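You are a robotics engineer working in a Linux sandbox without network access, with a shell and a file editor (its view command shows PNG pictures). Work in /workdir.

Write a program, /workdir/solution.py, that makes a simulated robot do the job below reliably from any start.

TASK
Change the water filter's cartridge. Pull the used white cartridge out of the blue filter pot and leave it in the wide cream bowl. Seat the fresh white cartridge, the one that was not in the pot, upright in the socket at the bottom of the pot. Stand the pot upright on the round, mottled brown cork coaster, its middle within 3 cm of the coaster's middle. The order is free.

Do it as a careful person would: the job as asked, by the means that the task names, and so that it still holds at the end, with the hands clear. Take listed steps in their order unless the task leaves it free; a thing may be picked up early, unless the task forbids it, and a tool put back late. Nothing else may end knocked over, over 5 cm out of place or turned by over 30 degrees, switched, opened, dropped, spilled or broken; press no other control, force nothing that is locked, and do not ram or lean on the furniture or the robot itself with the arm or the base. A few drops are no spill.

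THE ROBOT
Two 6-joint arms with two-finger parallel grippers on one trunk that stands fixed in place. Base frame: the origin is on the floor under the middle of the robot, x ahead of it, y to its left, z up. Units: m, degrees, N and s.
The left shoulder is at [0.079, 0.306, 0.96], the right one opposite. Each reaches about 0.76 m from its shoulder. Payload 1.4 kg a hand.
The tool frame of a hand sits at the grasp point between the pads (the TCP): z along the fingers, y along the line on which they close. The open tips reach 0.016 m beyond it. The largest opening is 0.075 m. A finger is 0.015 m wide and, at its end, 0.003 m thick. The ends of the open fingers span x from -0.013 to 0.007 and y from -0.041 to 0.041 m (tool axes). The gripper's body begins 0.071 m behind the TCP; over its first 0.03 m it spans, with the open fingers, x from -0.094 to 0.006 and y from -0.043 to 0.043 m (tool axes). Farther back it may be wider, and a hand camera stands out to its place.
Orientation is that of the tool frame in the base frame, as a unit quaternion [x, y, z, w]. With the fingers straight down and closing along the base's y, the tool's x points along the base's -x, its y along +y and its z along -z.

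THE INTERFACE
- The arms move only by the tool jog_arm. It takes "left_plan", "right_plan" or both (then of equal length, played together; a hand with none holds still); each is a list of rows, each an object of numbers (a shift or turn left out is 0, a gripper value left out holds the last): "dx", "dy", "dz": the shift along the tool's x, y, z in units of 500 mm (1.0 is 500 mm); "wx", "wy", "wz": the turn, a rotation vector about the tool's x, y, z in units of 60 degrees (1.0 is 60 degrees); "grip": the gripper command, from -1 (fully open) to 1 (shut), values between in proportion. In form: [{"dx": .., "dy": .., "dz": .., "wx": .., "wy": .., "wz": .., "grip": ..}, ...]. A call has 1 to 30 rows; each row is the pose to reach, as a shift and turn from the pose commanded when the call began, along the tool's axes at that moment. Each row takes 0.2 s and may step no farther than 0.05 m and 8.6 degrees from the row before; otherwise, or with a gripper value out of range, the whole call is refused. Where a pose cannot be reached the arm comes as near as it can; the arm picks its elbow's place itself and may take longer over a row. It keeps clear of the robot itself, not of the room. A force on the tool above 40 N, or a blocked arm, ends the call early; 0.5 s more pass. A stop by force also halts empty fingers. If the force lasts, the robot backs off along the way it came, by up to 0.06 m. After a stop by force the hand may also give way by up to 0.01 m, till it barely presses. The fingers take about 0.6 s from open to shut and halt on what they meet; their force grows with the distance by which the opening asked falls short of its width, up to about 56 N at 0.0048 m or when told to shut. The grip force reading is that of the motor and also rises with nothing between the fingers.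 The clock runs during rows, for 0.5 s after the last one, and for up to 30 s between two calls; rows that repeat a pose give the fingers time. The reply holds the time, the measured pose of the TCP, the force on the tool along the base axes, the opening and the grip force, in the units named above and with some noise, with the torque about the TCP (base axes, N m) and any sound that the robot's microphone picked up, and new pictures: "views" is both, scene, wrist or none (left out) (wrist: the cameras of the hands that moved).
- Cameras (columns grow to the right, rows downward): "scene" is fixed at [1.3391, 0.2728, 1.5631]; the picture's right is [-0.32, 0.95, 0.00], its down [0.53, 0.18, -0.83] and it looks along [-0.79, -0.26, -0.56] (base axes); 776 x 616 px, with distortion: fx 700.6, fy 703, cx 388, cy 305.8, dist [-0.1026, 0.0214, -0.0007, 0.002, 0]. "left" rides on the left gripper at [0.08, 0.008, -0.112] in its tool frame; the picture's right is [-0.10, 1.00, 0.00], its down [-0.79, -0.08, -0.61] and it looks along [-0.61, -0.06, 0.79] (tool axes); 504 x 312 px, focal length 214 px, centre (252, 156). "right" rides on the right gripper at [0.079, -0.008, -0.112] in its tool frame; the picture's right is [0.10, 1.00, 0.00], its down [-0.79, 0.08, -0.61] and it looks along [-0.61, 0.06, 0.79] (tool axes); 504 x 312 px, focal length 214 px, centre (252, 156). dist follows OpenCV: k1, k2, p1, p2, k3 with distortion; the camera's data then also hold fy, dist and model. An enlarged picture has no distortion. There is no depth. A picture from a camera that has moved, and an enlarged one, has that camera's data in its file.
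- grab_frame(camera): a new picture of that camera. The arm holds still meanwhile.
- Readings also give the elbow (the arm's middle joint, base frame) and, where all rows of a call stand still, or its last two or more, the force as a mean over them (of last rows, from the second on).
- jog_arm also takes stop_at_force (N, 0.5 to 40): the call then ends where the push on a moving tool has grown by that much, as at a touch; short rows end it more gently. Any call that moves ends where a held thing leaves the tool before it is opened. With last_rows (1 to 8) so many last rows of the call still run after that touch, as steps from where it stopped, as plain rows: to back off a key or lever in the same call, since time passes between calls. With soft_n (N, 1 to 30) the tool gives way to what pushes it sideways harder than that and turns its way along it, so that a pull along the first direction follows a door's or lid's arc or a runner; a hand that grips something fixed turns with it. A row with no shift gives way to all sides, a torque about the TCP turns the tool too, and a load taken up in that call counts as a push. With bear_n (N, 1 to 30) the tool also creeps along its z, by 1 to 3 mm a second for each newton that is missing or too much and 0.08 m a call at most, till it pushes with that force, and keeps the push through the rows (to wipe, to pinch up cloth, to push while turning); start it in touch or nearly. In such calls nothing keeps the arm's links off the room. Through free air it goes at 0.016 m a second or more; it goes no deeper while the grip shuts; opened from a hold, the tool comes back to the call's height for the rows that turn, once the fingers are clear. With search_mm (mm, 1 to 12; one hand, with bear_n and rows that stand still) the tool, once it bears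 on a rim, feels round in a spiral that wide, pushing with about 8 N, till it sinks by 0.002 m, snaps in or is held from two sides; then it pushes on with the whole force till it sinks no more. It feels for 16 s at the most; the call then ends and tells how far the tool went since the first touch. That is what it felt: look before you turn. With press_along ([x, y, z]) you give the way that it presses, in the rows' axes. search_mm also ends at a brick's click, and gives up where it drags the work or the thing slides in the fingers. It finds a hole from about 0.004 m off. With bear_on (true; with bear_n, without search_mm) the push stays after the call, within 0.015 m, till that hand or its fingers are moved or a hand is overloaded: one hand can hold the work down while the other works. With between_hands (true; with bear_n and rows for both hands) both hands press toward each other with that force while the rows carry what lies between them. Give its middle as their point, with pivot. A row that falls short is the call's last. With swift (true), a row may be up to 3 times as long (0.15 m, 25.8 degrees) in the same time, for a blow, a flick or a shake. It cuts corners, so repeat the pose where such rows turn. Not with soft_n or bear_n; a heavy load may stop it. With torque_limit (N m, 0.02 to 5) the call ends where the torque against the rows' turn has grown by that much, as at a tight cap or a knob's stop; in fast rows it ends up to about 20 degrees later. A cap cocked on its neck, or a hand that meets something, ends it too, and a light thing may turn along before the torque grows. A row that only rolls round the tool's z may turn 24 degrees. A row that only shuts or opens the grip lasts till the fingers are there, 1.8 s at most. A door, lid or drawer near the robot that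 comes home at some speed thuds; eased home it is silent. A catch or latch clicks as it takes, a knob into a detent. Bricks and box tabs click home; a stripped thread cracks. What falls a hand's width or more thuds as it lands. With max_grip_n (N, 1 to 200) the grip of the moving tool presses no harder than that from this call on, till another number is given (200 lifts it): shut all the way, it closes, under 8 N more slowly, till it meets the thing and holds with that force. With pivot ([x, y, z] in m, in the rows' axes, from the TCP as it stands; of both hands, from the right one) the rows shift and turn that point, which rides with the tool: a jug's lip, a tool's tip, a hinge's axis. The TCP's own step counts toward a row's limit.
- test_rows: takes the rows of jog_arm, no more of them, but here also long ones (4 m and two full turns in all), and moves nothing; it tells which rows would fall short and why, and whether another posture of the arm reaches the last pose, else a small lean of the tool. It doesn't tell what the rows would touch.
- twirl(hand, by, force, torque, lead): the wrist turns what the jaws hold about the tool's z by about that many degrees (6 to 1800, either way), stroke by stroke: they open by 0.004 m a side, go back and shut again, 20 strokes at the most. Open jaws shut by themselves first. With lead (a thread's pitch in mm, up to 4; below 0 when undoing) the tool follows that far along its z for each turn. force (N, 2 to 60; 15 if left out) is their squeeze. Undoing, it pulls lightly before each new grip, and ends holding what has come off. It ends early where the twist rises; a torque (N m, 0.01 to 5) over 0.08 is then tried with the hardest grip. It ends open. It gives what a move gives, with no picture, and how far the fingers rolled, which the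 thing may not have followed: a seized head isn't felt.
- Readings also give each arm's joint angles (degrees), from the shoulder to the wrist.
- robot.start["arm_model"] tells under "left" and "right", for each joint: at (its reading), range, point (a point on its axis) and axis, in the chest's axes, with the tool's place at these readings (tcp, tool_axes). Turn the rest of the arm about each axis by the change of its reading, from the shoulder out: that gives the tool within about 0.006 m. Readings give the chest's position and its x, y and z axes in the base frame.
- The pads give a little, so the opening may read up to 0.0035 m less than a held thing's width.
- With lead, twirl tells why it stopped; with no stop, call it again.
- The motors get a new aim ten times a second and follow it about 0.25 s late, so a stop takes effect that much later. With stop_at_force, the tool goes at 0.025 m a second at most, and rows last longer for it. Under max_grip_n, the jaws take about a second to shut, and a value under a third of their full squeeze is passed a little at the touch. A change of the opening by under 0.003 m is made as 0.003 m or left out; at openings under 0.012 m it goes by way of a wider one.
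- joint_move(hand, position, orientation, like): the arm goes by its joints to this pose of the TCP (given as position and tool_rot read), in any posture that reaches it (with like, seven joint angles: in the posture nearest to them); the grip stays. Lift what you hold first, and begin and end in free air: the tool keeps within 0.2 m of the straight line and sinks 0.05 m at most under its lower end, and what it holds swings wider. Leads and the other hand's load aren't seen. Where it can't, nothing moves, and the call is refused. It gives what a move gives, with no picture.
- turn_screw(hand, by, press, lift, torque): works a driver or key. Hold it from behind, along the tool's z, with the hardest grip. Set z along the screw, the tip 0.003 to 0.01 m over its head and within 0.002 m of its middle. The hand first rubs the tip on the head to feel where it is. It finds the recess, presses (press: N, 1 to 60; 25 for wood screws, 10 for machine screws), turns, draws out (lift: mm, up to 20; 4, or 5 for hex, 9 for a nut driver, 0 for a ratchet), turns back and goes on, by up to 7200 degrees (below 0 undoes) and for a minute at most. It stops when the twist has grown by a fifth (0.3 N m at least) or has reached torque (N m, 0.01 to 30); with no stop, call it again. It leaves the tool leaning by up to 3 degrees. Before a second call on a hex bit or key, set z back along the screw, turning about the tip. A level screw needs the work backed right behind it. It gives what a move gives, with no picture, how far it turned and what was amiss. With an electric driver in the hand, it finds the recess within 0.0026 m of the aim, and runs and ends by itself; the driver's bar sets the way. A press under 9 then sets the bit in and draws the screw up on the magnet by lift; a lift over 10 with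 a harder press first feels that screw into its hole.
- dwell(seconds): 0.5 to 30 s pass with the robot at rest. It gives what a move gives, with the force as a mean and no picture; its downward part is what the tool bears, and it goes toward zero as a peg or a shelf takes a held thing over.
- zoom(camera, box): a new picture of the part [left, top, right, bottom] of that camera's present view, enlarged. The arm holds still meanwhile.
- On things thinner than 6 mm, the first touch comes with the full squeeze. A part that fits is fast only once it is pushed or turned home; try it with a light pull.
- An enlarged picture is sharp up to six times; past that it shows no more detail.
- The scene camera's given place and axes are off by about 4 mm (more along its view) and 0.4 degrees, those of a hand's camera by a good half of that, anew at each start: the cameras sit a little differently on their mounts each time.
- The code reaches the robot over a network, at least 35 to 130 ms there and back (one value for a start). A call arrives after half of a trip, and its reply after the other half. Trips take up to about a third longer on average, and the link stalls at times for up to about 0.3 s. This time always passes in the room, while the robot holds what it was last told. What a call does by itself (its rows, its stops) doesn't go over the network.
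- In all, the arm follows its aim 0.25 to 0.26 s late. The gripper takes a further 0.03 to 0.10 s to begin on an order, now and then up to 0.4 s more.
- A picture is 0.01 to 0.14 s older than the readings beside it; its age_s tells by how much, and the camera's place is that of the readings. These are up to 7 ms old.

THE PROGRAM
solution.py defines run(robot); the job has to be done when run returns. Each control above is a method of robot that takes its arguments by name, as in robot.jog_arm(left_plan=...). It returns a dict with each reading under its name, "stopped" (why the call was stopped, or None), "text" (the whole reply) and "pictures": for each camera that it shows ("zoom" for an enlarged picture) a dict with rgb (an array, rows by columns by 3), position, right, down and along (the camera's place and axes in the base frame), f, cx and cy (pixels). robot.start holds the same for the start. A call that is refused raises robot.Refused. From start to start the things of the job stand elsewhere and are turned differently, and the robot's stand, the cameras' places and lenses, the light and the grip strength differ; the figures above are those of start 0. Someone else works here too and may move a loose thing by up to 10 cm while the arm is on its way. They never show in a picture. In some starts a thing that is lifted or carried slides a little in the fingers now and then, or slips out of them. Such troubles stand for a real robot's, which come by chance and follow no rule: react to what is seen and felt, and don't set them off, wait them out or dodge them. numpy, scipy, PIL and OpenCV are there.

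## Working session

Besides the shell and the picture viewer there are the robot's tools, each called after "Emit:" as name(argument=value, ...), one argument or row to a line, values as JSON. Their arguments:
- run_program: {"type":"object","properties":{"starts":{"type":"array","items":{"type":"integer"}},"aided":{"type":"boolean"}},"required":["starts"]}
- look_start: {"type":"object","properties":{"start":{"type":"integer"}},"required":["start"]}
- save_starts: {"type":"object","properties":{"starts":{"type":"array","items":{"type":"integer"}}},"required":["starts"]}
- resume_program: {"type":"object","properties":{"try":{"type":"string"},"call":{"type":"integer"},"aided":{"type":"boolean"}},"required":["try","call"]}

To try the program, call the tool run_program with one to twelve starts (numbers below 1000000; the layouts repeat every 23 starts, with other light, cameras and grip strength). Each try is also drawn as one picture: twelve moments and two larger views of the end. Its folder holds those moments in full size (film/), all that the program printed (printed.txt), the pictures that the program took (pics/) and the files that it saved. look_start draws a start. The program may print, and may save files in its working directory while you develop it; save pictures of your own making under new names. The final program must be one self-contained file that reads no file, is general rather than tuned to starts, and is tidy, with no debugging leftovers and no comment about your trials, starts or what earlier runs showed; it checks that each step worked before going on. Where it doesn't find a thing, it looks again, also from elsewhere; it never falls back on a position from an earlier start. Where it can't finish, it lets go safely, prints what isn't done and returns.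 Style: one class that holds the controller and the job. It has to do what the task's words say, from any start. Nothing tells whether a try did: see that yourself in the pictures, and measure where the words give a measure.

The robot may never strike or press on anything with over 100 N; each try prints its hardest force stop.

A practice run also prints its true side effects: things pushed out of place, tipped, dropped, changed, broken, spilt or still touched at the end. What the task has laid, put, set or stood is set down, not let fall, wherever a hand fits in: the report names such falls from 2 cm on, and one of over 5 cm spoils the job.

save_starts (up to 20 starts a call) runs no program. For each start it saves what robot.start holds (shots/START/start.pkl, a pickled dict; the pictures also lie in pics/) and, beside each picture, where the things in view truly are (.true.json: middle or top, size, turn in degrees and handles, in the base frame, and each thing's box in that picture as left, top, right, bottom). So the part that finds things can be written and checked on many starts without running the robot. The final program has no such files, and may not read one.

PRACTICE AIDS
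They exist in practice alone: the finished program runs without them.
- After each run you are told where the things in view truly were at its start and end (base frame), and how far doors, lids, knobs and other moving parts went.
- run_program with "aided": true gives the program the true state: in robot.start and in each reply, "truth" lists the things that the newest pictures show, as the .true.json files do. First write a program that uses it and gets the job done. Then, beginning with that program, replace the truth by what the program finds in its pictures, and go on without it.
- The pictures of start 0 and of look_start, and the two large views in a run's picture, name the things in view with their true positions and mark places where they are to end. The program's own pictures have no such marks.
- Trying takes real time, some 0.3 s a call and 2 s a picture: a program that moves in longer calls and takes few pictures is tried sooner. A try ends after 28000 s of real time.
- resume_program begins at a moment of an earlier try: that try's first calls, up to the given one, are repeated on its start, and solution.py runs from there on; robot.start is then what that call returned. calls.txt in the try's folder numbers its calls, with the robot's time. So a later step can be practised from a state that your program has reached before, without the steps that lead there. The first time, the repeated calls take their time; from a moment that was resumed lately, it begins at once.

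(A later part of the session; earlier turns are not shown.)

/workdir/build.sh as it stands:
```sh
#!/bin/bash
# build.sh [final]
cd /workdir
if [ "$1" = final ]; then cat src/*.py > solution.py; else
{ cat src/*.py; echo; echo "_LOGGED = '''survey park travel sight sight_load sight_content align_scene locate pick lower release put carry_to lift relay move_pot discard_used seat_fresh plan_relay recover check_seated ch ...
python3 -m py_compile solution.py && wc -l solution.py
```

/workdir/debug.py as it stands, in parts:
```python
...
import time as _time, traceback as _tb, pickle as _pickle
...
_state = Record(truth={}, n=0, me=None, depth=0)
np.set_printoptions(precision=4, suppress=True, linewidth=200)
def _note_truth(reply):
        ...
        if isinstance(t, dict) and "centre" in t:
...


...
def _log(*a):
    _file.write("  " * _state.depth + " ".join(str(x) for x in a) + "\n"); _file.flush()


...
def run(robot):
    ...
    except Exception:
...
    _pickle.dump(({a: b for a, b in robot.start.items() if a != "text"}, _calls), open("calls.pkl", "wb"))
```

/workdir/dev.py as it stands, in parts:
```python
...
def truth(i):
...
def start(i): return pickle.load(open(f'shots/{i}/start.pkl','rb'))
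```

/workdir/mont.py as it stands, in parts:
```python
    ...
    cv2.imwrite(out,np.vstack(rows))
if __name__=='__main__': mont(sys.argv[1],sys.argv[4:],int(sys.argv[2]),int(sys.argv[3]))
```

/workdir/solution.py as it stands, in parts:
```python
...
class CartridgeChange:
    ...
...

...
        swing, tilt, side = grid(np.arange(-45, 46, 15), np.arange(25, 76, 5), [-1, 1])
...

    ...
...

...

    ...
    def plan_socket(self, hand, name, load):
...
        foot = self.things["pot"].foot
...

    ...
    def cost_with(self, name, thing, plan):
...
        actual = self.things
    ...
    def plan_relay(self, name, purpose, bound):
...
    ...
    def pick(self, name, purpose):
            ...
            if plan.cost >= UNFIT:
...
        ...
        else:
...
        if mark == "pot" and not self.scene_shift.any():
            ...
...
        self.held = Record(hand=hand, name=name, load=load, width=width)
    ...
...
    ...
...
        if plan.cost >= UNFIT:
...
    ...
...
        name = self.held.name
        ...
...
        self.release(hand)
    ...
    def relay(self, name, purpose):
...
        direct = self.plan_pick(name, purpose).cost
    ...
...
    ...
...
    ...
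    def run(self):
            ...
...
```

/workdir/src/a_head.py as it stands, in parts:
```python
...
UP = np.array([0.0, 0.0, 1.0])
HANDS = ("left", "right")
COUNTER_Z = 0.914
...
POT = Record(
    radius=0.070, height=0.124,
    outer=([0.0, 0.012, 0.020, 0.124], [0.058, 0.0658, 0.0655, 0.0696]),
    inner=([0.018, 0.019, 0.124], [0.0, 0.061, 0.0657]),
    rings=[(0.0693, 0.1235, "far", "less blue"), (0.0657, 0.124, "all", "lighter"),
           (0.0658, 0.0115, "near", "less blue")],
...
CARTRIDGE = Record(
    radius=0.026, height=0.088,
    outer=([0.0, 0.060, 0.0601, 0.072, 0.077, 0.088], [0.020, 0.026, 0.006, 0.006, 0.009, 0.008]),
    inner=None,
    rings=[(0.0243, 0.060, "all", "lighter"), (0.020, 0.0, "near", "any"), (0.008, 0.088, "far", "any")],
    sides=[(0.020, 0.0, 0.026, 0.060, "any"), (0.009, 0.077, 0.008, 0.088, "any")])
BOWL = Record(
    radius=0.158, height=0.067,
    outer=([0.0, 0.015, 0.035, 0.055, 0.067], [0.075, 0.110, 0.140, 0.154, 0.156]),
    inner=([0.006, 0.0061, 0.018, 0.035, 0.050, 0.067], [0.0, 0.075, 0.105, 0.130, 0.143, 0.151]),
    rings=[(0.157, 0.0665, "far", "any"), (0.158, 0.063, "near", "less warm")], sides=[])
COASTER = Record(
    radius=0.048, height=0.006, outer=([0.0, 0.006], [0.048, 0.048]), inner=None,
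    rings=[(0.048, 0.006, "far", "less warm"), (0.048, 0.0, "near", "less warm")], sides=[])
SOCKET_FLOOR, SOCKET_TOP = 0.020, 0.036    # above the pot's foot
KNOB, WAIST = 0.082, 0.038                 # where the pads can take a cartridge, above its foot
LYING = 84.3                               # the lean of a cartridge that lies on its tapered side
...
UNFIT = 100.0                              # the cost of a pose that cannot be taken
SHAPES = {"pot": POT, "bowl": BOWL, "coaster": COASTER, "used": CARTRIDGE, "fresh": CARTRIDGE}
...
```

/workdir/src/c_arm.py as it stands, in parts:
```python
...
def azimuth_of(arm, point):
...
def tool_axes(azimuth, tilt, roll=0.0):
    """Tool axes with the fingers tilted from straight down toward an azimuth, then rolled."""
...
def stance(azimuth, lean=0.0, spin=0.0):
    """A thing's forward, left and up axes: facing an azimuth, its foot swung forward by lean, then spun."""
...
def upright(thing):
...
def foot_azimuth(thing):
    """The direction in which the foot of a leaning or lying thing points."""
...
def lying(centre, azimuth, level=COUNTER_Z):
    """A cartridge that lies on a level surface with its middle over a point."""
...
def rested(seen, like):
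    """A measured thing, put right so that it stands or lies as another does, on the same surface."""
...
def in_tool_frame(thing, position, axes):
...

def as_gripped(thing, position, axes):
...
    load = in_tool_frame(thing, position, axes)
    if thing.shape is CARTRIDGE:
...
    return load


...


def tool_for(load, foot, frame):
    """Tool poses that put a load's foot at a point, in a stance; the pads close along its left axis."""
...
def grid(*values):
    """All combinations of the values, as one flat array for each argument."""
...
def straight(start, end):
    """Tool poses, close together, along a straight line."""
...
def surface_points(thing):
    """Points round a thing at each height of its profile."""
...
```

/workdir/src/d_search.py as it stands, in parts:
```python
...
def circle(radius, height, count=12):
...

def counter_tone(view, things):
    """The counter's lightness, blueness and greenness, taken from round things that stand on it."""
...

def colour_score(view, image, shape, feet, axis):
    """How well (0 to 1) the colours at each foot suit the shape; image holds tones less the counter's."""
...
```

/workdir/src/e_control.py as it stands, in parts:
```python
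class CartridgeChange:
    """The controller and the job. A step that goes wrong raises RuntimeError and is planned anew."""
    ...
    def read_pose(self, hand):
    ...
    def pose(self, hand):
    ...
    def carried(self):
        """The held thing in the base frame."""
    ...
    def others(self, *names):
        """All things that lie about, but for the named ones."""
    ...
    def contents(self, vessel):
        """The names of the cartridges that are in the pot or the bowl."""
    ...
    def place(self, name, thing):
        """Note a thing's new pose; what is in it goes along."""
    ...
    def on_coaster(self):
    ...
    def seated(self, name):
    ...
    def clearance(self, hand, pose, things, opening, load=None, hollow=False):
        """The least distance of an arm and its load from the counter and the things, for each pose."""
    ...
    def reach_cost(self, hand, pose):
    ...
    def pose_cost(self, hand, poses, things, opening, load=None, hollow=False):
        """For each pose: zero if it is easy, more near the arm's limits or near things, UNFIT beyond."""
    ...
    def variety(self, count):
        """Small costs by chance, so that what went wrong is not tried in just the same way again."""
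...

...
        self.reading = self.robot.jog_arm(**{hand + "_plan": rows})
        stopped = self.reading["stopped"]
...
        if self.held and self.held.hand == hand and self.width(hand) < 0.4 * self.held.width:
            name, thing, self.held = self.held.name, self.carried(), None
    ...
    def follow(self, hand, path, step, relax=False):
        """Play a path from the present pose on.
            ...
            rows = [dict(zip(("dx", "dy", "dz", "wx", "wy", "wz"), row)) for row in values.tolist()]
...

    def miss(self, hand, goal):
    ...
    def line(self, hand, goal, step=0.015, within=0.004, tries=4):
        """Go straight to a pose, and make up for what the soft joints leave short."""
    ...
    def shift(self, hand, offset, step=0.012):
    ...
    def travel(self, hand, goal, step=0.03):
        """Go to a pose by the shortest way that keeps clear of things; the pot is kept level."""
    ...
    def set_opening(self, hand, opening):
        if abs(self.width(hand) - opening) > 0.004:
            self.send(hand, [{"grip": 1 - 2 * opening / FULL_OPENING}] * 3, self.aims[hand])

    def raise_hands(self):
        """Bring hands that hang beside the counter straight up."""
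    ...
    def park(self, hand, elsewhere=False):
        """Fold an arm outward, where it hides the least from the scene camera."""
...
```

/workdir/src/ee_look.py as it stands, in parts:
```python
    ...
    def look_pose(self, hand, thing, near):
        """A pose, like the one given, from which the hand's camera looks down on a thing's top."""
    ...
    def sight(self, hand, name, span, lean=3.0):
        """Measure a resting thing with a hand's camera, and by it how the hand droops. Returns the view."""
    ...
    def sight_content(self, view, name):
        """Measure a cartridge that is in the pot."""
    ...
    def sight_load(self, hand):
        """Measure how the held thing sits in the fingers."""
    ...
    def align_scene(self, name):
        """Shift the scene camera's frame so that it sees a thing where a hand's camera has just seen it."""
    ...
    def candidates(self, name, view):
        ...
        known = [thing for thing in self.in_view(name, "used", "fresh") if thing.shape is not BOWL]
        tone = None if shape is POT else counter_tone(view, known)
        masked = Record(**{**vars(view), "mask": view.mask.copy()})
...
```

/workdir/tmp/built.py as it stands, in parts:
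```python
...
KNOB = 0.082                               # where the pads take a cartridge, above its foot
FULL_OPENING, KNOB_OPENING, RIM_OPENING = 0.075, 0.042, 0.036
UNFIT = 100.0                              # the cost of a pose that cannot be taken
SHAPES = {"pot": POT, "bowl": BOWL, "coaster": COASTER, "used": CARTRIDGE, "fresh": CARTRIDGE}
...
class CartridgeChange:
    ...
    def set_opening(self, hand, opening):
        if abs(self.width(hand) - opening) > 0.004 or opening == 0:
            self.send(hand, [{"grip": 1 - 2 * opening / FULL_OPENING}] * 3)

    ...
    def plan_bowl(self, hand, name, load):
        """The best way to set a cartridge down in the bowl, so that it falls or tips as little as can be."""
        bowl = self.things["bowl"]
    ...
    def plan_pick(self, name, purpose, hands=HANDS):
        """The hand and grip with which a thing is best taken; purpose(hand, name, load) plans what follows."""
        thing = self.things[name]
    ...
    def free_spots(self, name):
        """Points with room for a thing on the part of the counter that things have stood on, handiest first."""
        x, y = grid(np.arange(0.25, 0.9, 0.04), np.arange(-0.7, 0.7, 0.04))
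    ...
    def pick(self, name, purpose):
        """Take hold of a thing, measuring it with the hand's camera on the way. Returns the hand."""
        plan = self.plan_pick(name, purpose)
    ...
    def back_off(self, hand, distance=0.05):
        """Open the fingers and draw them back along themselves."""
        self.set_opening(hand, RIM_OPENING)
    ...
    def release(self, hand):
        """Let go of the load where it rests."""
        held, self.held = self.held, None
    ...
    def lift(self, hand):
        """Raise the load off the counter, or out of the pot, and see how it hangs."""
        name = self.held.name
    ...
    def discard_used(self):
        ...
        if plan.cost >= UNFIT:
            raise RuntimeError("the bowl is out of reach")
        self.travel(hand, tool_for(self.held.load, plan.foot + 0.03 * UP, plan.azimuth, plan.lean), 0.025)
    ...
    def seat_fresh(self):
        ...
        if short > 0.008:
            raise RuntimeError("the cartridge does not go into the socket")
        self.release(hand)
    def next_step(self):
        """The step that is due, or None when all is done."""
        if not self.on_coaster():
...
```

```bash
cd /workdir && cat > src/f_plan.py <<'E'

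    # ------------------------------------------------------------ planning

    def cartridge_grips(self, hand, thing, height):
        """Tool poses that take a cartridge at a height above its foot, and how much they are disliked."""
        if upright(thing):
            swing, tilt, askew, short = grid(np.arange(-45, 46, 15), np.arange(0, 91, 5), np.arange(-36, 37, 12),
                                             [0, 0.004, 0.008])
        else:
            swing, tilt, askew, short = grid(np.arange(-90, 91, 15), np.arange(0, 81, 5), [0, -15, 15, 180], [0])
        azimuth = azimuth_of(self.arms[hand], middle(thing)) + swing
        along = thing.axis @ tool_axes(azimuth, tilt)
        axes = tool_axes(azimuth, tilt, np.degrees(np.arctan(along[:, 1] / (along[:, 0] + 1e-9))) + askew)
        position = thing.foot + height * thing.axis - short[:, None] * axes[:, :, 2]
        cost = np.abs(swing) / 150 + np.abs(tilt - 45) / 150 + np.abs(askew) % 180 / 24 + short / 0.012
        return position, axes, cost + UNFIT * (height == KNOB) * (along[:, 2] > 0.15)

    def rim_grips(self, hand, thing):
        """Tool poses that take the pot by its rim, with the fingers along the wall, and how much they are disliked."""
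        swing, tilt, side = grid(np.arange(-45, 46, 15), np.arange(25, 76, 5), [-1, 1])
        azimuth = azimuth_of(self.arms[hand], thing.foot) + swing + 7 * side
        depth = np.interp(tilt, [45, 75], [0.013, 0.004])
        position = (thing.foot + np.outer(POT.height - depth, UP) + 0.066 * side[:, None] * heading(azimuth + 90)
                    + np.interp(tilt, [45, 75], [0.0, 0.010])[:, None] * heading(azimuth))
        cost = np.abs(swing) / 150 + np.abs(tilt - 45) / 150 + (np.maximum(tilt - 45, 0) / 25) ** 2
        return position, tool_axes(azimuth, tilt), cost

    def plan_pick(self, name, purpose, hands=HANDS):
        """The hand and grip with which a thing is best taken; purpose(hand, name, load) plans what follows."""
        thing, things = self.things[name], self.others(name, "coaster")
        heights = [None] if thing.shape is POT else [KNOB] if upright(thing) else [KNOB, WAIST]
        best = Record(cost=UNFIT)
        for hand, height in itertools.product(hands, heights):
            positions, axes, costs = self.cartridge_grips(hand, thing, height) if height else self.rim_grips(hand, thing)
            opening = FULL_OPENING if height == WAIST else GRIP_OPENING
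            costs += self.pose_cost(hand, (positions, axes), things, opening, hollow=True) + self.variety(len(costs))
            positions, axes, costs = (part[costs < best.cost] for part in (positions, axes, costs))
            costs += self.pose_cost(hand, (positions - STANDOFF * axes[:, :, 2], axes), things, opening, hollow=True) / 2
            onward = {}
            for k in np.argsort(costs):
                if costs[k] >= best.cost:
                    break
                load = as_gripped(thing, positions[k], axes[k])
                key = (*np.round(load.axis * 15), np.round(load.foot[1] * 20))
                if key not in onward:
                    onward[key] = purpose(hand, name, load).cost
                    if self.seated(name):
                        onward[key] += self.plan_socket(hand, name, load).cost
                if costs[k] + onward[key] < best.cost:
                    best = Record(cost=costs[k] + onward[key], hand=hand, pose=(positions[k], axes[k]), opening=opening)
        return best

    def best_release(self, hand, name, load, feet, frames, cost):
        """Of the given places and stances for a load, the one where the hand best comes, lets go and leaves."""
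        position, axes = tool_for(load, feet, frames)
        things, opening = self.others(name, "coaster"), opening_for(load)
        cost = cost + self.pose_cost(hand, (position, axes), things, opening)
        cost += self.reach_cost(hand, (position + 0.025 * UP, axes)) / 2
        ok = cost < UNFIT
        cost[ok] += self.pose_cost(hand, (position[ok] - STANDOFF * axes[ok, :, 2], axes[ok]), things, opening) / 2
        k = np.argmin(cost)
        return Record(cost=cost[k], foot=feet[k], frame=frames[k])

    def plan_put(self, hand, name, load, target):
        """The best way to stand or lay a load as a target is."""
        if not upright(target):
            frames = stance(foot_azimuth(target), LYING, np.arange(0, 360, 15))
            return self.best_release(hand, name, load, np.tile(target.foot, (len(frames), 1)), frames, 0.0)
        swing, lean = grid(np.arange(-45, 46, 15), [0] if load.shape is POT else np.arange(-15, 16, 5))
        feet = target.foot + np.outer(load.shape.outer[1][0] * np.abs(np.sin(np.radians(lean))), UP)
        frames = stance(azimuth_of(self.arms[hand], target.foot) + swing, lean)
        return self.best_release(hand, name, load, feet, frames, np.abs(swing) / 150 + (lean / 14) ** 2)

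    def putting(self, target):
        return lambda hand, name, load: self.plan_put(hand, name, load, target)

    def plan_socket(self, hand, name, load):
        """The best way to lower a cartridge upright into the pot."""
        foot = self.things["pot"].foot
        swing = np.arange(-45, 46, 15)
        azimuth = azimuth_of(self.arms[hand], foot) + swing
        frames = stance(azimuth)
        cost = np.abs(swing) / 150 + self.reach_cost(hand, tool_for(load, foot + 0.085 * UP, frames))
        cost += self.pose_cost(hand, tool_for(load, foot + SOCKET_FLOOR * UP, frames),
                               self.others("used", "fresh", "coaster"), opening_for(load), hollow=True)
        leans = np.arange(0, 21, 5)
        entry = np.array([self.reach_cost(hand, tool_for(load, foot + OVER_POT * UP, stance(azimuth, lean))) + lean / 25
                          for lean in leans])
        k = np.argmin(cost + entry.min(0))
        return Record(cost=cost[k] + entry[:, k].min(), frame=frames[k],
                      entry=stance(azimuth[k], leans[np.argmin(entry[:, k])]))

    def plan_bowl(self, hand, name, load):
        """The best way to set a cartridge down in the bowl, so that it falls or tips as little as can be."""
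        bowl = self.things["bowl"]
        toward = azimuth_of(self.arms[hand], bowl.foot)
        angles = np.hstack([grid([-20, 0, 20], [-12, 0, 6, 12, 18, 24, 32, 50, 70], [0]),
                            grid(np.arange(0, 360, 45), [LYING], np.arange(0, 360, 30))])
        ahead, aside, k = grid(np.arange(-0.09, 0.01, 0.015), [-0.04, 0.0, 0.04], np.arange(angles.shape[1]))
        swing, lean, spin = angles[:, k]
        frames = stance(toward + swing, lean, spin)
        feet = bowl.foot + np.outer(ahead, heading(toward)) + np.outer(aside, heading(toward + 90))
        feet -= (lean == LYING)[:, None] * frames[:, :, 2] * CARTRIDGE.height / 2
        points = feet[:, None] + surface_points(body(CARTRIDGE, np.zeros(3))) @ np.swapaxes(frames, 1, 2)
        radius, height = cylindrical(bowl, points)
        feet += np.outer((np.interp(radius, BOWL.inner[1][1:], BOWL.inner[0][1:]) - height).max(1), UP)
        fall = feet[:, 2] + frames[:, 2, 2] * CARTRIDGE.height / 2 - CARTRIDGE.radius - bowl.foot[2] - BOWL.inner[0][0]
        off_centre = np.hypot(ahead, aside)
        stays = (np.abs(lean) < 20) & (off_centre < 0.07)
        cost = (off_centre / 0.1) ** 2 + np.where(stays, (lean / 20) ** 2 + np.abs(swing) / 150, 0.6 + fall / 0.02)
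        return self.best_release(hand, name, load, feet, frames, cost)

    def cost_with(self, name, thing, plan):
        """The cost of a plan if a thing were elsewhere."""
        actual = self.things
        self.things = {key: body(other.shape, other.foot, other.axis) for key, other in actual.items()}
        self.place(name, thing)
        cost = plan().cost
        self.things = actual
        return cost

    def free_spots(self, name):
        """Points with room for a thing on the part of the counter that things have stood on, handiest first."""
        x, y = grid(np.arange(0.25, 0.9, 0.04), np.arange(-0.7, 0.7, 0.04))
        spots = np.stack([x, y, 0 * x + COUNTER_Z], -1)
        hull = cv2.convexHull(np.array(self.ground, np.float32))
        depth = np.array([cv2.pointPolygonTest(hull, tuple(spot[:2]), True) for spot in spots])
        room = np.min([np.linalg.norm((spots - middle(thing))[:, :2], axis=1) - thing.shape.radius
                       for thing in self.others(name)], axis=0) - SHAPES[name].radius
        good = (depth > SHAPES[name].outer[1][0]) & (room > 0.03)
        far = np.min([np.linalg.norm((spots - arm.base)[:, :2], axis=1) for arm in self.arms.values()], axis=0)
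        return spots[good][np.argsort((far - np.minimum(room, 0.1))[good])]

    def plan_relay(self, name, purpose, bound):
        """Where to stand or lay a thing in order to take it anew, if that costs less than bound; else None."""
        thing, spots = self.things[name], self.free_spots(name)
        options = [(0.4, body(thing.shape, spot), purpose) for spot in spots[:24]
                   if not upright(thing) or flat_distance(spot, thing.foot) > 0.03]
        if not upright(thing):
            options += [(1.6, lying(spot, azimuth), self.putting(body(CARTRIDGE, spot)))
                        for spot in spots[:12:4] for azimuth in range(0, 360, 45)]
        best = None
        for cost, target, onward in options:
            if cost < bound:
                cost += self.cost_with(name, target, lambda: self.plan_pick(name, onward))
            if cost < bound:
                cost += self.plan_pick(name, self.putting(target)).cost
            if cost < bound:
                bound, best = cost, target
        return best
E
cat > src/g_job.py <<'E'

    # ------------------------------------------------------------ handling

    def pick(self, name, purpose):
        """Take hold of a thing, measuring it with the hand's camera on the way. Returns the hand."""
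        plan = self.plan_pick(name, purpose)
        mark = "pot" if name in self.contents("pot") else name
        for _ in range(3):
            if plan.cost >= UNFIT:
                raise RuntimeError(f"{TITLES[name]} is out of reach")
            hand, before = plan.hand, middle(self.things[mark])
            self.set_opening(hand, plan.opening)
            self.travel(hand, self.look_pose(hand, self.things[mark], plan.pose))
            view = self.sight(hand, mark, 0.04)
            if mark != name:
                self.sight_content(view, name)
            plan = self.plan_pick(name, purpose, [hand])
            if plan.cost < UNFIT and flat_distance(before, middle(self.things[mark])) < 0.03:
                break
        else:
            raise RuntimeError(f"{TITLES[name]} does not stay where it is seen")
        if mark == "pot" and not self.scene_shift.any():
            self.align_scene(mark)
        thing, (position, axes) = self.things[name], plan.pose
        grip = (position - thing.foot) @ thing.axis
        offset = position - thing.foot - grip * thing.axis
        self.set_opening(hand, plan.opening)
        self.travel(hand, (position - (0.06 if name == "pot" else STANDOFF) * axes[:, 2], axes), 0.02)
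        self.sight(hand, mark, 0.015, 1.0)
        thing = self.things[name]
        position = thing.foot + grip * thing.axis + offset
        self.line(hand, (position - 0.018 * axes[:, 2], axes), 0.01, 0.005)
        self.line(hand, (position, axes), 0.006, 0.003, 5)
        load = as_gripped(thing, *self.pose(hand))
        self.set_opening(hand, 0.0)
        width = self.width(hand)
        least, most = (0.002, 0.018) if name == "pot" else (0.009, 0.024) if grip > 0.06 else (0.035, 0.06)
        if not least < width < most:
            self.back_off(hand, plan.opening)
            raise RuntimeError(f"the fingers shut to {width:.3f} m, not on {TITLES[name]}")
        self.held = Record(hand=hand, name=name, load=load, width=width)
        return hand

    def lift(self, hand):
        """Raise the load off the counter, or out of the pot, and see how it hangs."""
        name = self.held.name
        if flat_distance(middle(self.carried()), self.things["pot"].foot) < POT.radius and name != "pot":
            plan, foot = self.plan_socket(hand, name, self.held.load), self.things["pot"].foot
            self.shift(hand, 0.035 * UP, 0.008)
            self.line(hand, tool_for(self.held.load, foot + 0.085 * UP, plan.frame), within=0.008)
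            self.line(hand, tool_for(self.held.load, foot + OVER_POT * UP, plan.entry), within=0.008)
        else:
            position, axes = self.pose(hand)
            inward = -heading(azimuth_of(self.arms[hand], position))
            ways = position + CARRY * UP + np.outer([0.0, 0.01, 0.02], inward)
            k = np.argmin(self.reach_cost(hand, (ways, np.array([axes] * 3))) + [0, 0.1, 0.2])
            self.line(hand, (ways[k], axes), 0.008, 0.008)
        self.sight_load(hand)

    def lower(self, hand, goal, start=0.015, within=0.005, beyond=0.01):
        """Lower the load from start above a pose till it rests. Returns how far above the pose that is."""
        self.line(hand, (goal[0] + start * UP, goal[1]), 0.008, within, 5)
        heights = []
        for _ in range(25):
            position, axes = self.pose(hand)
            heights.append(position[2] - goal[0][2])
            pressing = self.aims[hand][0][2] < self.read_pose(hand)[0][2] - 0.002
            if heights[-1] < -beyond or (pressing and len(heights) > 2 and heights[-3] - heights[-1] < 0.003):
                break
            self.follow(hand, straight((position, axes), (np.r_[goal[0][:2], position[2] - 0.005], goal[1])), 0.005)
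        return heights[-1]

    def back_off(self, hand, opening):
        """Open the fingers and draw them back along themselves."""
        self.set_opening(hand, opening)
        self.shift(hand, -0.055 * self.pose(hand)[1][:, 2])

    def release(self, hand):
        """Let go of the load where it rests."""
        self.follow(hand, straight(self.pose(hand), self.pose(hand)), 0.005, relax=True)
        held, thing, self.held = self.held, self.carried(), None
        self.place(held.name, thing)
        self.back_off(hand, opening_for(held.load))

    def carry_to(self, hand, target):
        """Carry the load, low, to just above where it is to stand or lie."""
        plan = self.plan_put(hand, self.held.name, self.held.load, target)
        if plan.cost >= UNFIT:
            raise RuntimeError(f"{TITLES[self.held.name]} cannot be put there as it is held")
        self.travel(hand, tool_for(self.held.load, plan.foot + CARRY * UP, plan.frame), 0.018)
        self.sight_load(hand)

    def put(self, hand, target):
        """Stand or lay the load as a target is."""
        name = self.held.name
        self.carry_to(hand, target)
        plan = self.plan_put(hand, name, self.held.load, target)
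        if self.lower(hand, tool_for(self.held.load, plan.foot, plan.frame)) > 0.012:
            raise RuntimeError(f"something is in the way of {TITLES[name]}")
        self.release(hand)
        self.place(name, rested(self.things[name], target))

    def relay(self, name, purpose):
        """Put a thing at a handier spot if it is awkward to take it straight to its end. Returns whether."""
        direct = self.plan_pick(name, purpose).cost
        target = self.plan_relay(name, purpose, direct) if direct > 1.4 else None
        if target is None:
            return False
        hand = self.pick(name, self.putting(target))
        self.lift(hand)
        self.put(hand, target)
        return True

    def insert(self, hand, plan):
        """Lower the held cartridge into the socket; where it meets the socket's rim, try again close beside."""
        def above(height, offset=(0.0, 0.0, 0.0)):
            return tool_for(self.held.load, self.things["pot"].foot + height * UP + plan.frame @ offset, plan.frame)

        self.travel(hand, tool_for(self.held.load, self.things["pot"].foot + OVER_POT * UP, plan.entry), 0.02)
        for height, span, lean in ((0.085, 0.015, 2.0), (0.06, 0.008, 0.4)):
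            self.line(hand, above(height), 0.01, 0.004)
            self.sight(hand, "pot", span, lean)
        offsets = [np.zeros(3), *(0.004 * heading([0, 180, 60, 240, 120, 300])), *circle(0.008, 0.0, 8)]
        for offset in offsets:
            if self.lower(hand, above(SOCKET_FLOOR, offset), SOCKET_TOP - SOCKET_FLOOR + 0.01, 0.002) < 0.008:
                return
            self.shift(hand, 0.015 * UP, 0.008)
        raise RuntimeError("the cartridge does not go into the socket")

    # ------------------------------------------------------------ the job

    def pot_target(self):
        return body(POT, self.things["coaster"].foot + COASTER.height * UP)

    def move_pot(self):
        if self.relay("pot", self.putting(self.pot_target())):
            return
        hand = self.pick("pot", self.putting(self.pot_target()))
        self.lift(hand)
        self.locate("coaster")
        self.put(hand, self.pot_target())

    def discard_used(self):
        if self.plan_pick("used", self.plan_bowl).cost > UNFIT / 4 and self.relay("used", self.plan_bowl):
            return
        hand = self.pick("used", self.plan_bowl)
        self.lift(hand)
        self.locate("bowl")
        plan = self.plan_bowl(hand, "used", self.held.load)
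        if plan.cost >= UNFIT:
            raise RuntimeError("the bowl is out of reach")
        self.travel(hand, tool_for(self.held.load, plan.foot + 0.03 * UP, plan.frame), 0.025)
        self.lower(hand, tool_for(self.held.load, plan.foot, plan.frame), beyond=0.02)
        self.release(hand)

    def seat_fresh(self):
        if self.relay("fresh", self.plan_socket):
            return
        hand = self.pick("fresh", self.plan_socket)
        self.lift(hand)
        plan = self.plan_socket(hand, "fresh", self.held.load)
        near = tool_for(self.held.load, self.things["pot"].foot + 0.09 * UP, plan.frame)
        self.travel(hand, self.look_pose(hand, self.things["pot"], near), 0.025)
        self.sight(hand, "pot", 0.04)
        self.sight_load(hand)
        self.insert(hand, self.plan_socket(hand, "fresh", self.held.load))
        inside_pose = self.pose(hand)
        self.release(hand)
        self.travel(hand, self.look_pose(hand, self.things["pot"], inside_pose))
        self.sight_content(self.sight(hand, "pot", 0.015), "fresh")

    def next_step(self):
        """The step that is due, or None when all is done."""
        if not self.on_coaster():
            if "used" in self.contents("pot"):
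                later = self.cost_with("pot", self.pot_target(), lambda: self.plan_pick("used", self.plan_bowl))
                if self.plan_pick("used", self.plan_bowl).cost + 1 < later:
                    return self.discard_used
            return self.move_pot
        if "used" not in self.contents("bowl"):
            return self.discard_used
        if not self.seated("fresh"):
            return self.seat_fresh
        return None

    def recover(self):
        """After a trouble: put down what is held, and draw the hands back from what they touch."""
        if self.held:
            hand, name = self.held.hand, self.held.name
            self.lift(hand)
            self.survey()
            targets = [body(SHAPES[name], spot) for spot in self.free_spots(name)[:12]]
            self.put(hand, min(targets, key=lambda target: self.plan_put(hand, name, self.held.load, target).cost))
        for hand in HANDS:
            if self.clearance(hand, self.pose(hand), self.others(), self.width(hand)) < 0.01:
                self.back_off(hand, max(GRIP_OPENING, self.width(hand)))

    def run(self):
        self.survey()
        self.raise_hands()
        for _ in range(14):
            try:
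                self.recover()
                for hand in HANDS:
                    self.park(hand)
                missing = self.survey()
                if missing:
                    for hand in HANDS:
                        self.park(hand, elsewhere=True)
                    missing = self.survey()
                if missing:
                    print("missing", missing)
                    return
                step = self.next_step()
                if step is None:
                    print("Done.")
                    return
                step()
            except (RuntimeError, self.robot.Refused) as trouble:
                print("Trouble:", trouble)
                self.troubles += 1


def run(robot):
    CartridgeChange(robot).run()
E
python3 - <<'E'
s=open('src/a_head.py').read()
s=s.replace('''FULL_OPENING, KNOB_OPENING, RIM_OPENING = 0.075, 0.042, 0.036
''','''FULL_OPENING, GRIP_OPENING = 0.075, 0.040
STANDOFF = 0.04                            # how far back along the fingers a hand stops before it closes in
CARRY, OVER_POT = 0.026, 0.145             # how high a foot is carried, and lifted to pass the pot's rim
''')
s=s.replace('''"fresh": CARTRIDGE}
''','''"fresh": CARTRIDGE}
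TITLES = {"pot": "the pot", "bowl": "the bowl", "coaster": "the coaster",
          "used": "the used cartridge", "fresh": "the fresh cartridge"}
''')
open('src/a_head.py','w').write(s)
s=open('src/c_arm.py').read()
s=s.replace('''def tool_for(load''','''def as_gripped(thing, position, axes):
    """A thing in the tool's frame once the pads have shut; they square a cartridge up with themselves."""
    load = in_tool_frame(thing, position, axes)
    if thing.shape is CARTRIDGE:
        height, axis = -load.foot @ load.axis, unit(load.axis * [1, 0, 1])
        load = body(CARTRIDGE, (load.foot + height * load.axis) * [1, 0, 1] - height * axis, axis)
    return load


def opening_for(load):
    """How wide the fingers open to let go of a load."""
    return FULL_OPENING if -load.foot @ load.axis < (KNOB + WAIST) / 2 else GRIP_OPENING


def tool_for(load''')
open('src/c_arm.py','w').write(s)
s=open('src/e_control.py').read()
s=s.replace('''    def send(self, hand, rows):
        """Play rows; raises if they are stopped or the held thing is lost."""
        self.reading = self.robot.jog_arm(**{hand + "_plan": rows})
        stopped = self.reading["stopped"]
        if stopped:
            self.aims[hand] = self.read_pose(hand)
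''','''    def send(self, hand, rows, aim):
        """Play rows that end at an aim; raises if they are stopped or the held thing is lost."""
        self.reading = self.robot.jog_arm(**{hand + "_plan": rows})
        stopped = self.reading["stopped"]
        self.aims[hand] = self.read_pose(hand) if stopped else aim
''')
s=s.replace('''            self.aims[hand] = positions[part][-1], axes[part][-1]
            self.send(hand, rows + rows[-1:])
''','''            self.send(hand, rows + rows[-1:], (positions[part][-1], axes[part][-1]))
''')
s=s.replace('''FULL_OPENING}] * 3)''','''FULL_OPENING}] * 3, self.aims[hand])''')
open('src/e_control.py','w').write(s)
s=open('src/d_search.py').read()
print(s[s.index('def counter_tone'):s.index('def colour_score')])
s=open('debug.py').read()
s=s.replace('''    print("  " * _state.depth + " ".join(str(x) for x in a))''','''    _file.write("  " * _state.depth + " ".join(str(x) for x in a) + "\\n"); _file.flush()''')
s=s.replace("_state = Record(","_file = open('log.txt', 'w')\n_state = Record(")
s=s.replace('''    print("-" * 1500)\n''','')
s=s.replace('''        print(_tb.format_exc())''','''        print(_tb.format_exc()[-600:]); _log(_tb.format_exc())''')
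s=s.replace('''            _state.truth[t["name"]] = t''','''            if "drawer" not in t["name"]:
                key = t["name"] + "'" * sum(u["name"] == t["name"] for u in reply["truth"][:reply["truth"].index(t)])
                _state.truth[key] = t''')
open('debug.py','w').write(s)
E
sed -i 's/pick lower release stand lift/pick lower release put carry_to lift/' build.sh; ls src; ./build.sh
```

```text
def counter_tone(view, things):
    """The counter's lightness, blueness and greenness, taken from round things that stand on it."""
    points = np.vstack([thing.foot * [1, 1, 0] + circle(thing.shape.radius + 0.04, COUNTER_Z, 60) for thing in things])
    points = points[visible(view, points, things)]
    return np.median(sample(tones(view, 2.0), project(view, points)), axis=0) if len(points) else None



a_head.py
b_vision.py
c_arm.py
d_search.py
e_control.py
ee_look.py
f_plan.py
g_job.py
1508 solution.py
```

```bash
cd /workdir && python3 - <<'E'
s=open('src/ee_look.py').read()
s=s.replace("tone = None if shape is POT else counter_tone(view, known)","tone = counter_tone(view, known) if known and shape is not POT else None")
open('src/ee_look.py','w').write(s)
E
cat > t5.py <<'E'
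from dev import *
import sys,time
def desc(c,pl):
    if pl.cost>=UNFIT: return 'UNFIT'
    p,R=pl.pose; az=azimuth_of(c.arms[pl.hand],p); zaz=np.degrees(np.arctan2(R[1,2],R[0,2]))
    return '%s %.2f r%.2f t%.0f sw%.0f ro%.0f o%.0f'%(pl.hand[0],pl.cost,flat_distance(p,c.arms[pl.hand].base),angle_between(R[:,2],-UP),zaz-az,np.degrees(np.arcsin(R[2,1])),pl.opening*1000)
def setup(i):
    c=CartridgeChange(Record(start=start(i))); c.things=truth(i)
    c.ground=[point[:2] for thing in c.things.values() for point in thing.foot + circle(thing.shape.outer[1][0], 0.0)]
    return c
if __name__=='__main__':
  for i in map(int,sys.argv[1:]):
    c=setup(i); t0=time.time()
    o=f'{i:2d} pot '+desc(c,c.plan_pick('pot',c.putting(c.pot_target())))
    o+=' | used now %.2f'%min(99,c.plan_pick('used',c.plan_bowl).cost)
    c.place('pot',c.pot_target())
    pl=c.plan_pick('used',c.plan_bowl); o+=' later '+desc(c,pl)
    if pl.cost<UNFIT:
        b=c.plan_bowl(pl.hand,'used',as_gripped(c.things['used'],*pl.pose)); o+=' rho%.3f lean%d'%(flat_distance(b.foot,c.things['bowl'].foot),angle_between(b.frame[:,2],UP))
    c.things['used']=body(CARTRIDGE,c.things['bowl'].foot+.01*UP)
    pl=c.plan_pick('fresh',c.plan_socket); o+=' | fresh '+desc(c,pl)
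    if pl.cost>1.4:
        sp=c.plan_relay('fresh',c.plan_socket,pl.cost)
        if sp is not None:
            o+=' via '+str(sp.foot[:2].round(2))+desc(c,c.plan_pick('fresh',c.putting(sp))); c.things['fresh']=sp; o+=' then '+desc(c,c.plan_pick('fresh',c.plan_socket))
    print(o,'%.0fs'%(time.time()-t0),flush=True)
E
export OMP_NUM_THREADS=1 OPENBLAS_NUM_THREADS=1; timeout 500 python3 t5.py 0 4 5 8 13 15 19; ./build.sh
```

```text
 0 pot r 0.00 r0.51 t45 sw-0 ro-0 o40 | used now 1.86 later l 1.23 r0.41 t50 sw0 ro0 o40 rho0.045 lean18 | fresh r 0.93 r0.67 t60 sw0 ro0 o40 1s
 4 pot r 0.33 r0.62 t55 sw-16 ro0 o40 | used now 99.00 later l 0.31 r0.43 t45 sw-0 ro0 o40 rho0.045 lean5 | fresh UNFIT via [0.61 0.14]l 2.32 r0.74 t80 sw-0 ro0 o40 then l 0.00 r0.57 t45 sw0 ro0 o40 3s
 5 pot l 0.00 r0.53 t45 sw0 ro0 o40 | used now 0.49 later l 0.12 r0.29 t45 sw0 ro0 o40 rho0.015 lean5 | fresh UNFIT via [0.41 0.02]r 0.17 r0.70 t70 sw0 ro0 o40 then l 0.00 r0.45 t45 sw0 ro0 o40 3s
 8 pot l 0.00 r0.52 t45 sw-0 ro-0 o40 | used now 1.32 later l 1.17 r0.36 t50 sw0 ro-0 o40 rho0.060 lean11 | fresh r 4.34 r0.71 t65 sw15 ro-32 o40 via [0.53 0.02]r 0.24 r0.72 t75 sw0 ro0 o40 then l 0.00 r0.55 t45 sw0 ro0 o40 3s
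13 pot l 0.23 r0.63 t55 sw-1 ro0 o40 | used now 5.62 later l 3.77 r0.48 t50 sw0 ro0 o40 rho0.085 lean31 | fresh UNFIT via [0.57 0.02]r 0.03 r0.61 t50 sw0 ro0 o40 then l 0.12 r0.58 t50 sw0 ro0 o40 3s
15 pot r 0.17 r0.51 t50 sw-0 ro0 o40 | used now 2.73 later l 1.36 r0.49 t50 sw0 ro0 o40 rho0.045 lean18 | fresh UNFIT via [ 0.53 -0.1 ]r 3.56 r0.76 t85 sw0 ro-36 o40 then l 0.12 r0.62 t50 sw0 ro0 o40 3s
19 pot r 0.00 r0.41 t45 sw2 ro0 o40 | used now 1.65 later l 1.54 r0.55 t50 sw-0 ro0 o40 rho0.045 lean17 | fresh r 0.46 r0.65 t55 sw-0 ro0 o40 1s
1508 solution.py
```

Emit:
run_program(
  starts=[0,1,3,4,5,7,8,10,13,15,19,22],
  aided=true,
)

```text
start 0: the program ran to its end; ended at 298 s after 214 calls; force stops 0; side effects: none; picture: runs/012_start0/film.png
truly, at the start (base frame, m): filter cartridge middle [0.52, -0.068, 0.978], turned -90.0 degrees; stoneware fruit bowl middle [0.786, 0.087, 0.948], turned -176.0 degrees; filter cartridge middle [0.729, -0.25, 0.958], turned -61.0 degrees; water filter pot middle [0.52, -0.068, 0.976], turned -90.0 degrees; cork coaster middle [0.416, 0.094, 0.917], turned 57.0 degrees
truly, at the end (base frame, m): filter cartridge middle [0.729, 0.09, 0.964], turned -38.0 degrees; stoneware fruit bowl middle [0.786, 0.087, 0.948], turned -176.0 degrees; filter cartridge middle [0.53, -0.019, 0.958], turned -36.0 degrees; water filter pot middle [0.405, 0.088, 0.982], turned -59.0 degrees; cork coaster middle [0.416, 0.094, 0.917], turned 57.0 degrees; island top drawer middle [0.833, -0.064, 0.783], slid to 0.0 (shut 0.0, open 0.44)
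truly, parts that move: island top drawer slides from 0 (shut) to 440 (open) mm: 0 at the start, 0 to 0 on the way, 0 at the end
Trouble: the fresh cartridge is not where it was seen
Trouble: the fresh cartridge is not where it was seen
Trouble: the fresh cartridge is not where it was seen
Trouble: the fresh cartridge is not where it was seen
Trouble: the fresh cartridge is not where it was seen
Trouble: the fresh cartridge is not where it was seen
Trouble: the fresh cartridge is not where it was seen
Trouble: the fresh cartridge is not where it was seen
Trouble: the fresh cartridge is not where it was seen
Trouble: the fresh cartridge is not where it was seen
Trouble: the fresh cartridge is not where it was seen

start 1: the program ran to its end; ended at 51 s after 56 calls; force stops 0; side effects: none; picture: runs/012_start1/film.png
truly, at the start (base frame, m): filter cartridge middle [0.439, 0.0, 0.978], turned -90.0 degrees; stoneware fruit bowl middle [0.766, 0.255, 0.948], turned -91.0 degrees; filter cartridge middle [0.608, -0.036, 0.958], turned -106.0 degrees; cartridge seat in the filter pot top [0.439, 0.0, 0.933], turned -90.0 degrees; water filter pot middle [0.439, 0.0, 0.976], turned -90.0 degrees; cork coaster middle [0.366, 0.188, 0.917], turned 178.0 degrees
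truly, at the end (base frame, m): filter cartridge middle [0.384, 0.008, 0.978], turned -89.0 degrees; stoneware fruit bowl middle [0.766, 0.255, 0.948], turned -91.0 degrees; filter cartridge middle [0.608, -0.036, 0.958], turned -106.0 degrees; water filter pot middle [0.385, 0.009, 0.976], turned -92.0 degrees; cork coaster middle [0.366, 0.188, 0.917], turned 178.0 degrees
truly, parts that move: island top drawer slides from 0 (shut) to 440 (open) mm: 0 at the start, 0 to 0 on the way, 0 at the end
Trouble: the pot slipped out of the fingers
missing ['used']

start 3: the program ran to its end; ended at 355 s after 272 calls; force stops 0; side effects: none; picture: runs/012_start3/film.png
truly, at the start (base frame, m): filter cartridge middle [0.52, -0.083, 0.978], turned -90.0 degrees; stoneware fruit bowl middle [0.763, 0.208, 0.948], turned 68.0 degrees; filter cartridge middle [0.701, -0.158, 0.958], turned -7.0 degrees; water filter pot middle [0.52, -0.083, 0.976], turned -90.0 degrees; cork coaster middle [0.454, 0.147, 0.917], turned 151.0 degrees
truly, at the end (base frame, m): filter cartridge middle [0.707, 0.204, 0.964], turned -51.0 degrees; stoneware fruit bowl middle [0.763, 0.208, 0.948], turned 68.0 degrees; filter cartridge middle [0.459, 0.133, 0.984], turned -10.0 degrees; cartridge seat in the filter pot top [0.458, 0.133, 0.939], turned -69.0 degrees; water filter pot middle [0.458, 0.133, 0.982], turned -69.0 degrees; cork coaster middle [0.454, 0.147, 0.917], turned 151.0 degrees
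truly, parts that move: island top drawer slides from 0 (shut) to 440 (open) mm: 0 at the start, 0 to 0 on the way, 0 at the end
Trouble: the fresh cartridge is not where it was seen
Trouble: the fresh cartridge slipped out of the fingers
Trouble: the fresh cartridge slipped out of the fingers
Done.

start 4: the program ran to its end; ended at 78 s after 82 calls; force stops 0; side effects: none; picture: runs/012_start4/film.png
truly, at the start (base frame, m): filter cartridge middle [0.651, -0.057, 0.978], turned -45.0 degrees; stoneware fruit bowl middle [0.725, 0.325, 0.948], turned -127.0 degrees; filter cartridge middle [0.754, 0.01, 0.958], turned -97.0 degrees; water filter pot middle [0.651, -0.057, 0.976], turned -45.0 degrees; cork coaster middle [0.427, 0.078, 0.917], turned -103.0 degrees
truly, at the end (base frame, m): filter cartridge middle [0.424, 0.08, 0.984], turned -36.0 degrees; stoneware fruit bowl middle [0.725, 0.325, 0.948], turned -127.0 degrees; filter cartridge middle [0.754, 0.01, 0.958], turned -97.0 degrees; water filter pot middle [0.423, 0.08, 0.982], turned -40.0 degrees; cork coaster middle [0.427, 0.078, 0.917], turned -103.0 degrees
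truly, parts that move: island top drawer slides from 0 (shut) to 440 (open) mm: 0 at the start, 0 to 0 on the way, 0 at the end
missing ['pot']

start 5: the program ran to its end; ended at 196 s after 140 calls; force stops 0; side effects: none; picture: runs/012_start5/film.png
truly, at the start (base frame, m): filter cartridge middle [0.47, -0.038, 0.978], turned -90.0 degrees; stoneware fruit bowl middle [0.693, 0.289, 0.948], turned -72.0 degrees; filter cartridge middle [0.721, -0.069, 0.958], turned -125.0 degrees; water filter pot middle [0.47, -0.038, 0.976], turned -90.0 degrees; cork coaster middle [0.343, 0.222, 0.917], turned -52.0 degrees
truly, at the end (base frame, m): filter cartridge middle [0.677, 0.279, 0.964], turned -41.0 degrees; stoneware fruit bowl middle [0.693, 0.289, 0.948], turned -72.0 degrees; filter cartridge middle [0.342, 0.217, 0.984], turned -86.0 degrees; water filter pot middle [0.34, 0.217, 0.982], turned -59.0 degrees; cork coaster middle [0.344, 0.222, 0.917], turned -52.0 degrees
truly, parts that move: island top drawer slides from 0 (shut) to 440 (open) mm: 0 at the start, 0 to 0 on the way, 0 at the end
Done.

start 7: the program ran to its end; ended at 170 s after 141 calls; force stops 0; side effects: none; picture: runs/012_start7/film.png
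truly, at the start (base frame, m): filter cartridge middle [0.431, -0.05, 0.978], turned -90.0 degrees; stoneware fruit bowl middle [0.773, 0.182, 0.948], turned 146.0 degrees; filter cartridge middle [0.658, -0.204, 0.958], turned 34.0 degrees; water filter pot middle [0.431, -0.05, 0.976], turned -90.0 degrees; cork coaster middle [0.448, 0.117, 0.917], turned 8.0 degrees
truly, at the end (base frame, m): filter cartridge middle [0.718, 0.187, 0.964], turned -45.0 degrees; stoneware fruit bowl middle [0.773, 0.182, 0.948], turned 146.0 degrees; filter cartridge middle [0.445, 0.114, 0.984], turned 71.0 degrees; cartridge seat in the filter pot top [0.445, 0.116, 0.939], turned -68.0 degrees; water filter pot middle [0.445, 0.116, 0.982], turned -68.0 degrees; cork coaster middle [0.448, 0.117, 0.917], turned 8.0 degrees
truly, parts that move: island top drawer slides from 0 (shut) to 440 (open) mm: 0 at the start, 0 to 0 on the way, 0 at the end
Done.

start 8: the program ran to its end; ended at 185 s after 223 calls; force stops 0; side effects: none; picture: runs/012_start8/film.png
truly, at the start (base frame, m): filter cartridge middle [0.52, 0.059, 0.978], turned -90.0 degrees; stoneware fruit bowl middle [0.805, 0.224, 0.948], turned 13.0 degrees; filter cartridge middle [0.717, -0.016, 0.958], turned -4.0 degrees; cartridge seat in the filter pot top [0.52, 0.059, 0.933], turned -90.0 degrees; water filter pot middle [0.52, 0.059, 0.976], turned -90.0 degrees; cork coaster middle [0.411, 0.219, 0.917], turned 28.0 degrees
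truly, at the end (base frame, m): filter cartridge middle [0.406, 0.221, 0.984], turned -78.0 degrees; stoneware fruit bowl middle [0.805, 0.224, 0.948], turned 13.0 degrees; filter cartridge middle [0.717, -0.016, 0.958], turned -4.0 degrees; cartridge seat in the filter pot top [0.407, 0.221, 0.939], turned -69.0 degrees; water filter pot middle [0.407, 0.221, 0.982], turned -69.0 degrees; cork coaster middle [0.411, 0.219, 0.917], turned 28.0 degrees
truly, parts that move: island top drawer slides from 0 (shut) to 440 (open) mm: 0 at the start, 0 to 0 on the way, 0 at the end
Trouble: the pot slipped out of the fingers
Trouble: the used cartridge is not in the pot as expected
Trouble: the used cartridge is not where it was seen
Trouble: the used cartridge is not where it was seen
Trouble: the used cartridge is not where it was seen
Trouble: the used cartridge is not where it was seen
Trouble: the used cartridge is not where it was seen
Trouble: the used cartridge is not where it was seen
Trouble: the used cartridge is not where it was seen
Trouble: the used cartridge is not where it was seen
Trouble: the used cartridge is not where it was seen
Trouble: the used cartridge is not where it was seen
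Trouble: the used cartridge is not where it was seen

start 10: the program ran to its end; ended at 160 s after 142 calls; force stops 0; side effects: none; picture: runs/012_start10/film.png
truly, at the start (base frame, m): filter cartridge middle [0.471, -0.45, 0.978], turned -90.0 degrees; stoneware fruit bowl middle [0.757, -0.266, 0.948], turned 90.0 degrees; filter cartridge middle [0.68, -0.551, 0.958], turned -36.0 degrees; water filter pot middle [0.471, -0.45, 0.976], turned -90.0 degrees; cork coaster middle [0.411, -0.292, 0.917], turned 109.0 degrees
truly, at the end (base frame, m): filter cartridge middle [0.722, -0.268, 0.964], turned -67.0 degrees; stoneware fruit bowl middle [0.757, -0.266, 0.948], turned 90.0 degrees; filter cartridge middle [0.412, -0.297, 0.984], turned -13.0 degrees; water filter pot middle [0.41, -0.297, 0.982], turned -64.0 degrees
truly, parts that move: island top drawer slides from 0 (shut) to 440 (open) mm: 0 at the start, 0 to 0 on the way, 0 at the end
Done.

start 13: the program ran to its end; ended at 161 s after 121 calls; force stops 0; side effects: none; picture: runs/012_start13/film.png
truly, at the start (base frame, m): filter cartridge middle [0.611, 0.0, 0.978], turned -90.0 degrees; stoneware fruit bowl middle [0.918, 0.255, 0.948], turned -72.0 degrees; filter cartridge middle [0.659, -0.17, 0.958], turned 112.0 degrees; cartridge seat in the filter pot top [0.611, 0.0, 0.933], turned -90.0 degrees; water filter pot middle [0.611, 0.0, 0.976], turned -90.0 degrees; cork coaster middle [0.533, 0.219, 0.917], turned 159.0 degrees
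truly, at the end (base frame, m): filter cartridge middle [0.538, 0.224, 0.975], turned -52.0 degrees; stoneware fruit bowl middle [0.918, 0.255, 0.948], turned -72.0 degrees; filter cartridge middle [0.659, -0.17, 0.958], turned 112.0 degrees; water filter pot middle [0.539, 0.223, 0.982], turned -72.0 degrees
truly, parts that move: island top drawer slides from 0 (shut) to 440 (open) mm: 0 at the start, 0 to 0 on the way, 0 at the end
Trouble: the used cartridge is not in the pot as expected
missing ['used']

start 15: the program ran to its end; ended at 159 s after 164 calls; force stops 0; side effects: none; picture: runs/012_start15/film.png
truly, at the start (base frame, m): filter cartridge middle [0.531, -0.1, 0.978], turned -90.0 degrees; stoneware fruit bowl middle [0.807, 0.139, 0.948], turned -12.0 degrees; filter cartridge middle [0.808, -0.14, 0.958], turned 119.0 degrees; water filter pot middle [0.531, -0.1, 0.976], turned -90.0 degrees; cork coaster middle [0.502, 0.089, 0.917], turned -86.0 degrees
truly, at the end (base frame, m): filter cartridge middle [0.762, 0.146, 0.964], turned -74.0 degrees; stoneware fruit bowl middle [0.807, 0.139, 0.948], turned -12.0 degrees; filter cartridge middle [0.808, -0.14, 0.958], turned 119.0 degrees; water filter pot middle [0.491, 0.091, 0.982], turned -78.0 degrees; cork coaster middle [0.502, 0.089, 0.917], turned -86.0 degrees
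truly, parts that move: island top drawer slides from 0 (shut) to 440 (open) mm: 0 at the start, 0 to 0 on the way, 0 at the end
Trouble: the fresh cartridge is out of reach
Trouble: the fresh cartridge is out of reach
Trouble: the fresh cartridge is out of reach
Trouble: the fresh cartridge is out of reach
Trouble: the fresh cartridge is out of reach
Trouble: the fresh cartridge is out of reach
Trouble: the fresh cartridge is out of reach
Trouble: the fresh cartridge is out of reach
Trouble: the fresh cartridge is out of reach
Trouble: the fresh cartridge is out of reach
Trouble: the fresh cartridge is out of reach
Trouble: the fresh cartridge is out of reach

start 19: the program ran to its end; ended at 175 s after 130 calls; force stops 0; side effects: none; picture: runs/012_start19/film.png
truly, at the start (base frame, m): filter cartridge middle [0.47, -0.272, 0.978], turned -90.0 degrees; stoneware fruit bowl middle [0.77, 0.027, 0.948], turned -76.0 degrees; filter cartridge middle [0.708, -0.335, 0.958], turned 27.0 degrees; water filter pot middle [0.47, -0.272, 0.976], turned -90.0 degrees; cork coaster middle [0.43, -0.103, 0.917], turned -106.0 degrees
truly, at the end (base frame, m): filter cartridge middle [0.724, 0.008, 0.964], turned -77.0 degrees; stoneware fruit bowl middle [0.77, 0.027, 0.948], turned -76.0 degrees; filter cartridge middle [0.755, -0.367, 0.939], turned 56.0 degrees; water filter pot middle [0.433, -0.115, 0.982], turned -86.0 degrees; cork coaster middle [0.43, -0.103, 0.917], turned -106.0 degrees
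truly, parts that move: island top drawer slides from 0 (shut) to 440 (open) mm: 0 at the start, 0 to 0 on the way, 0 at the end
Trouble: the fresh cartridge slipped out of the fingers
missing ['fresh']

start 22: the program ran to its end; ended at 265 s after 201 calls; force stops 0; side effects: none; picture: runs/012_start22/film.png
truly, at the start (base frame, m): filter cartridge middle [0.52, 0.06, 0.978], turned -90.0 degrees; stoneware fruit bowl middle [0.803, 0.236, 0.948], turned 110.0 degrees; filter cartridge middle [0.602, -0.108, 0.958], turned 115.0 degrees; water filter pot middle [0.52, 0.06, 0.976], turned -90.0 degrees; cork coaster middle [0.427, 0.194, 0.917], turned -179.0 degrees
truly, at the end (base frame, m): filter cartridge middle [0.767, 0.232, 0.964], turned -63.0 degrees; stoneware fruit bowl middle [0.803, 0.236, 0.948], turned 110.0 degrees; filter cartridge middle [0.429, 0.184, 0.984], turned 156.0 degrees; cartridge seat in the filter pot top [0.429, 0.186, 0.939], turned -84.0 degrees; water filter pot middle [0.429, 0.186, 0.982], turned -84.0 degrees; cork coaster middle [0.427, 0.194, 0.917], turned -179.0 degrees
truly, parts that move: island top drawer slides from 0 (shut) to 440 (open) mm: 0 at the start, 0 to 0 on the way, 0 at the end
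Trouble: the fresh cartridge is not where it was seen
Trouble: the fresh cartridge slipped out of the fingers
Done.
```

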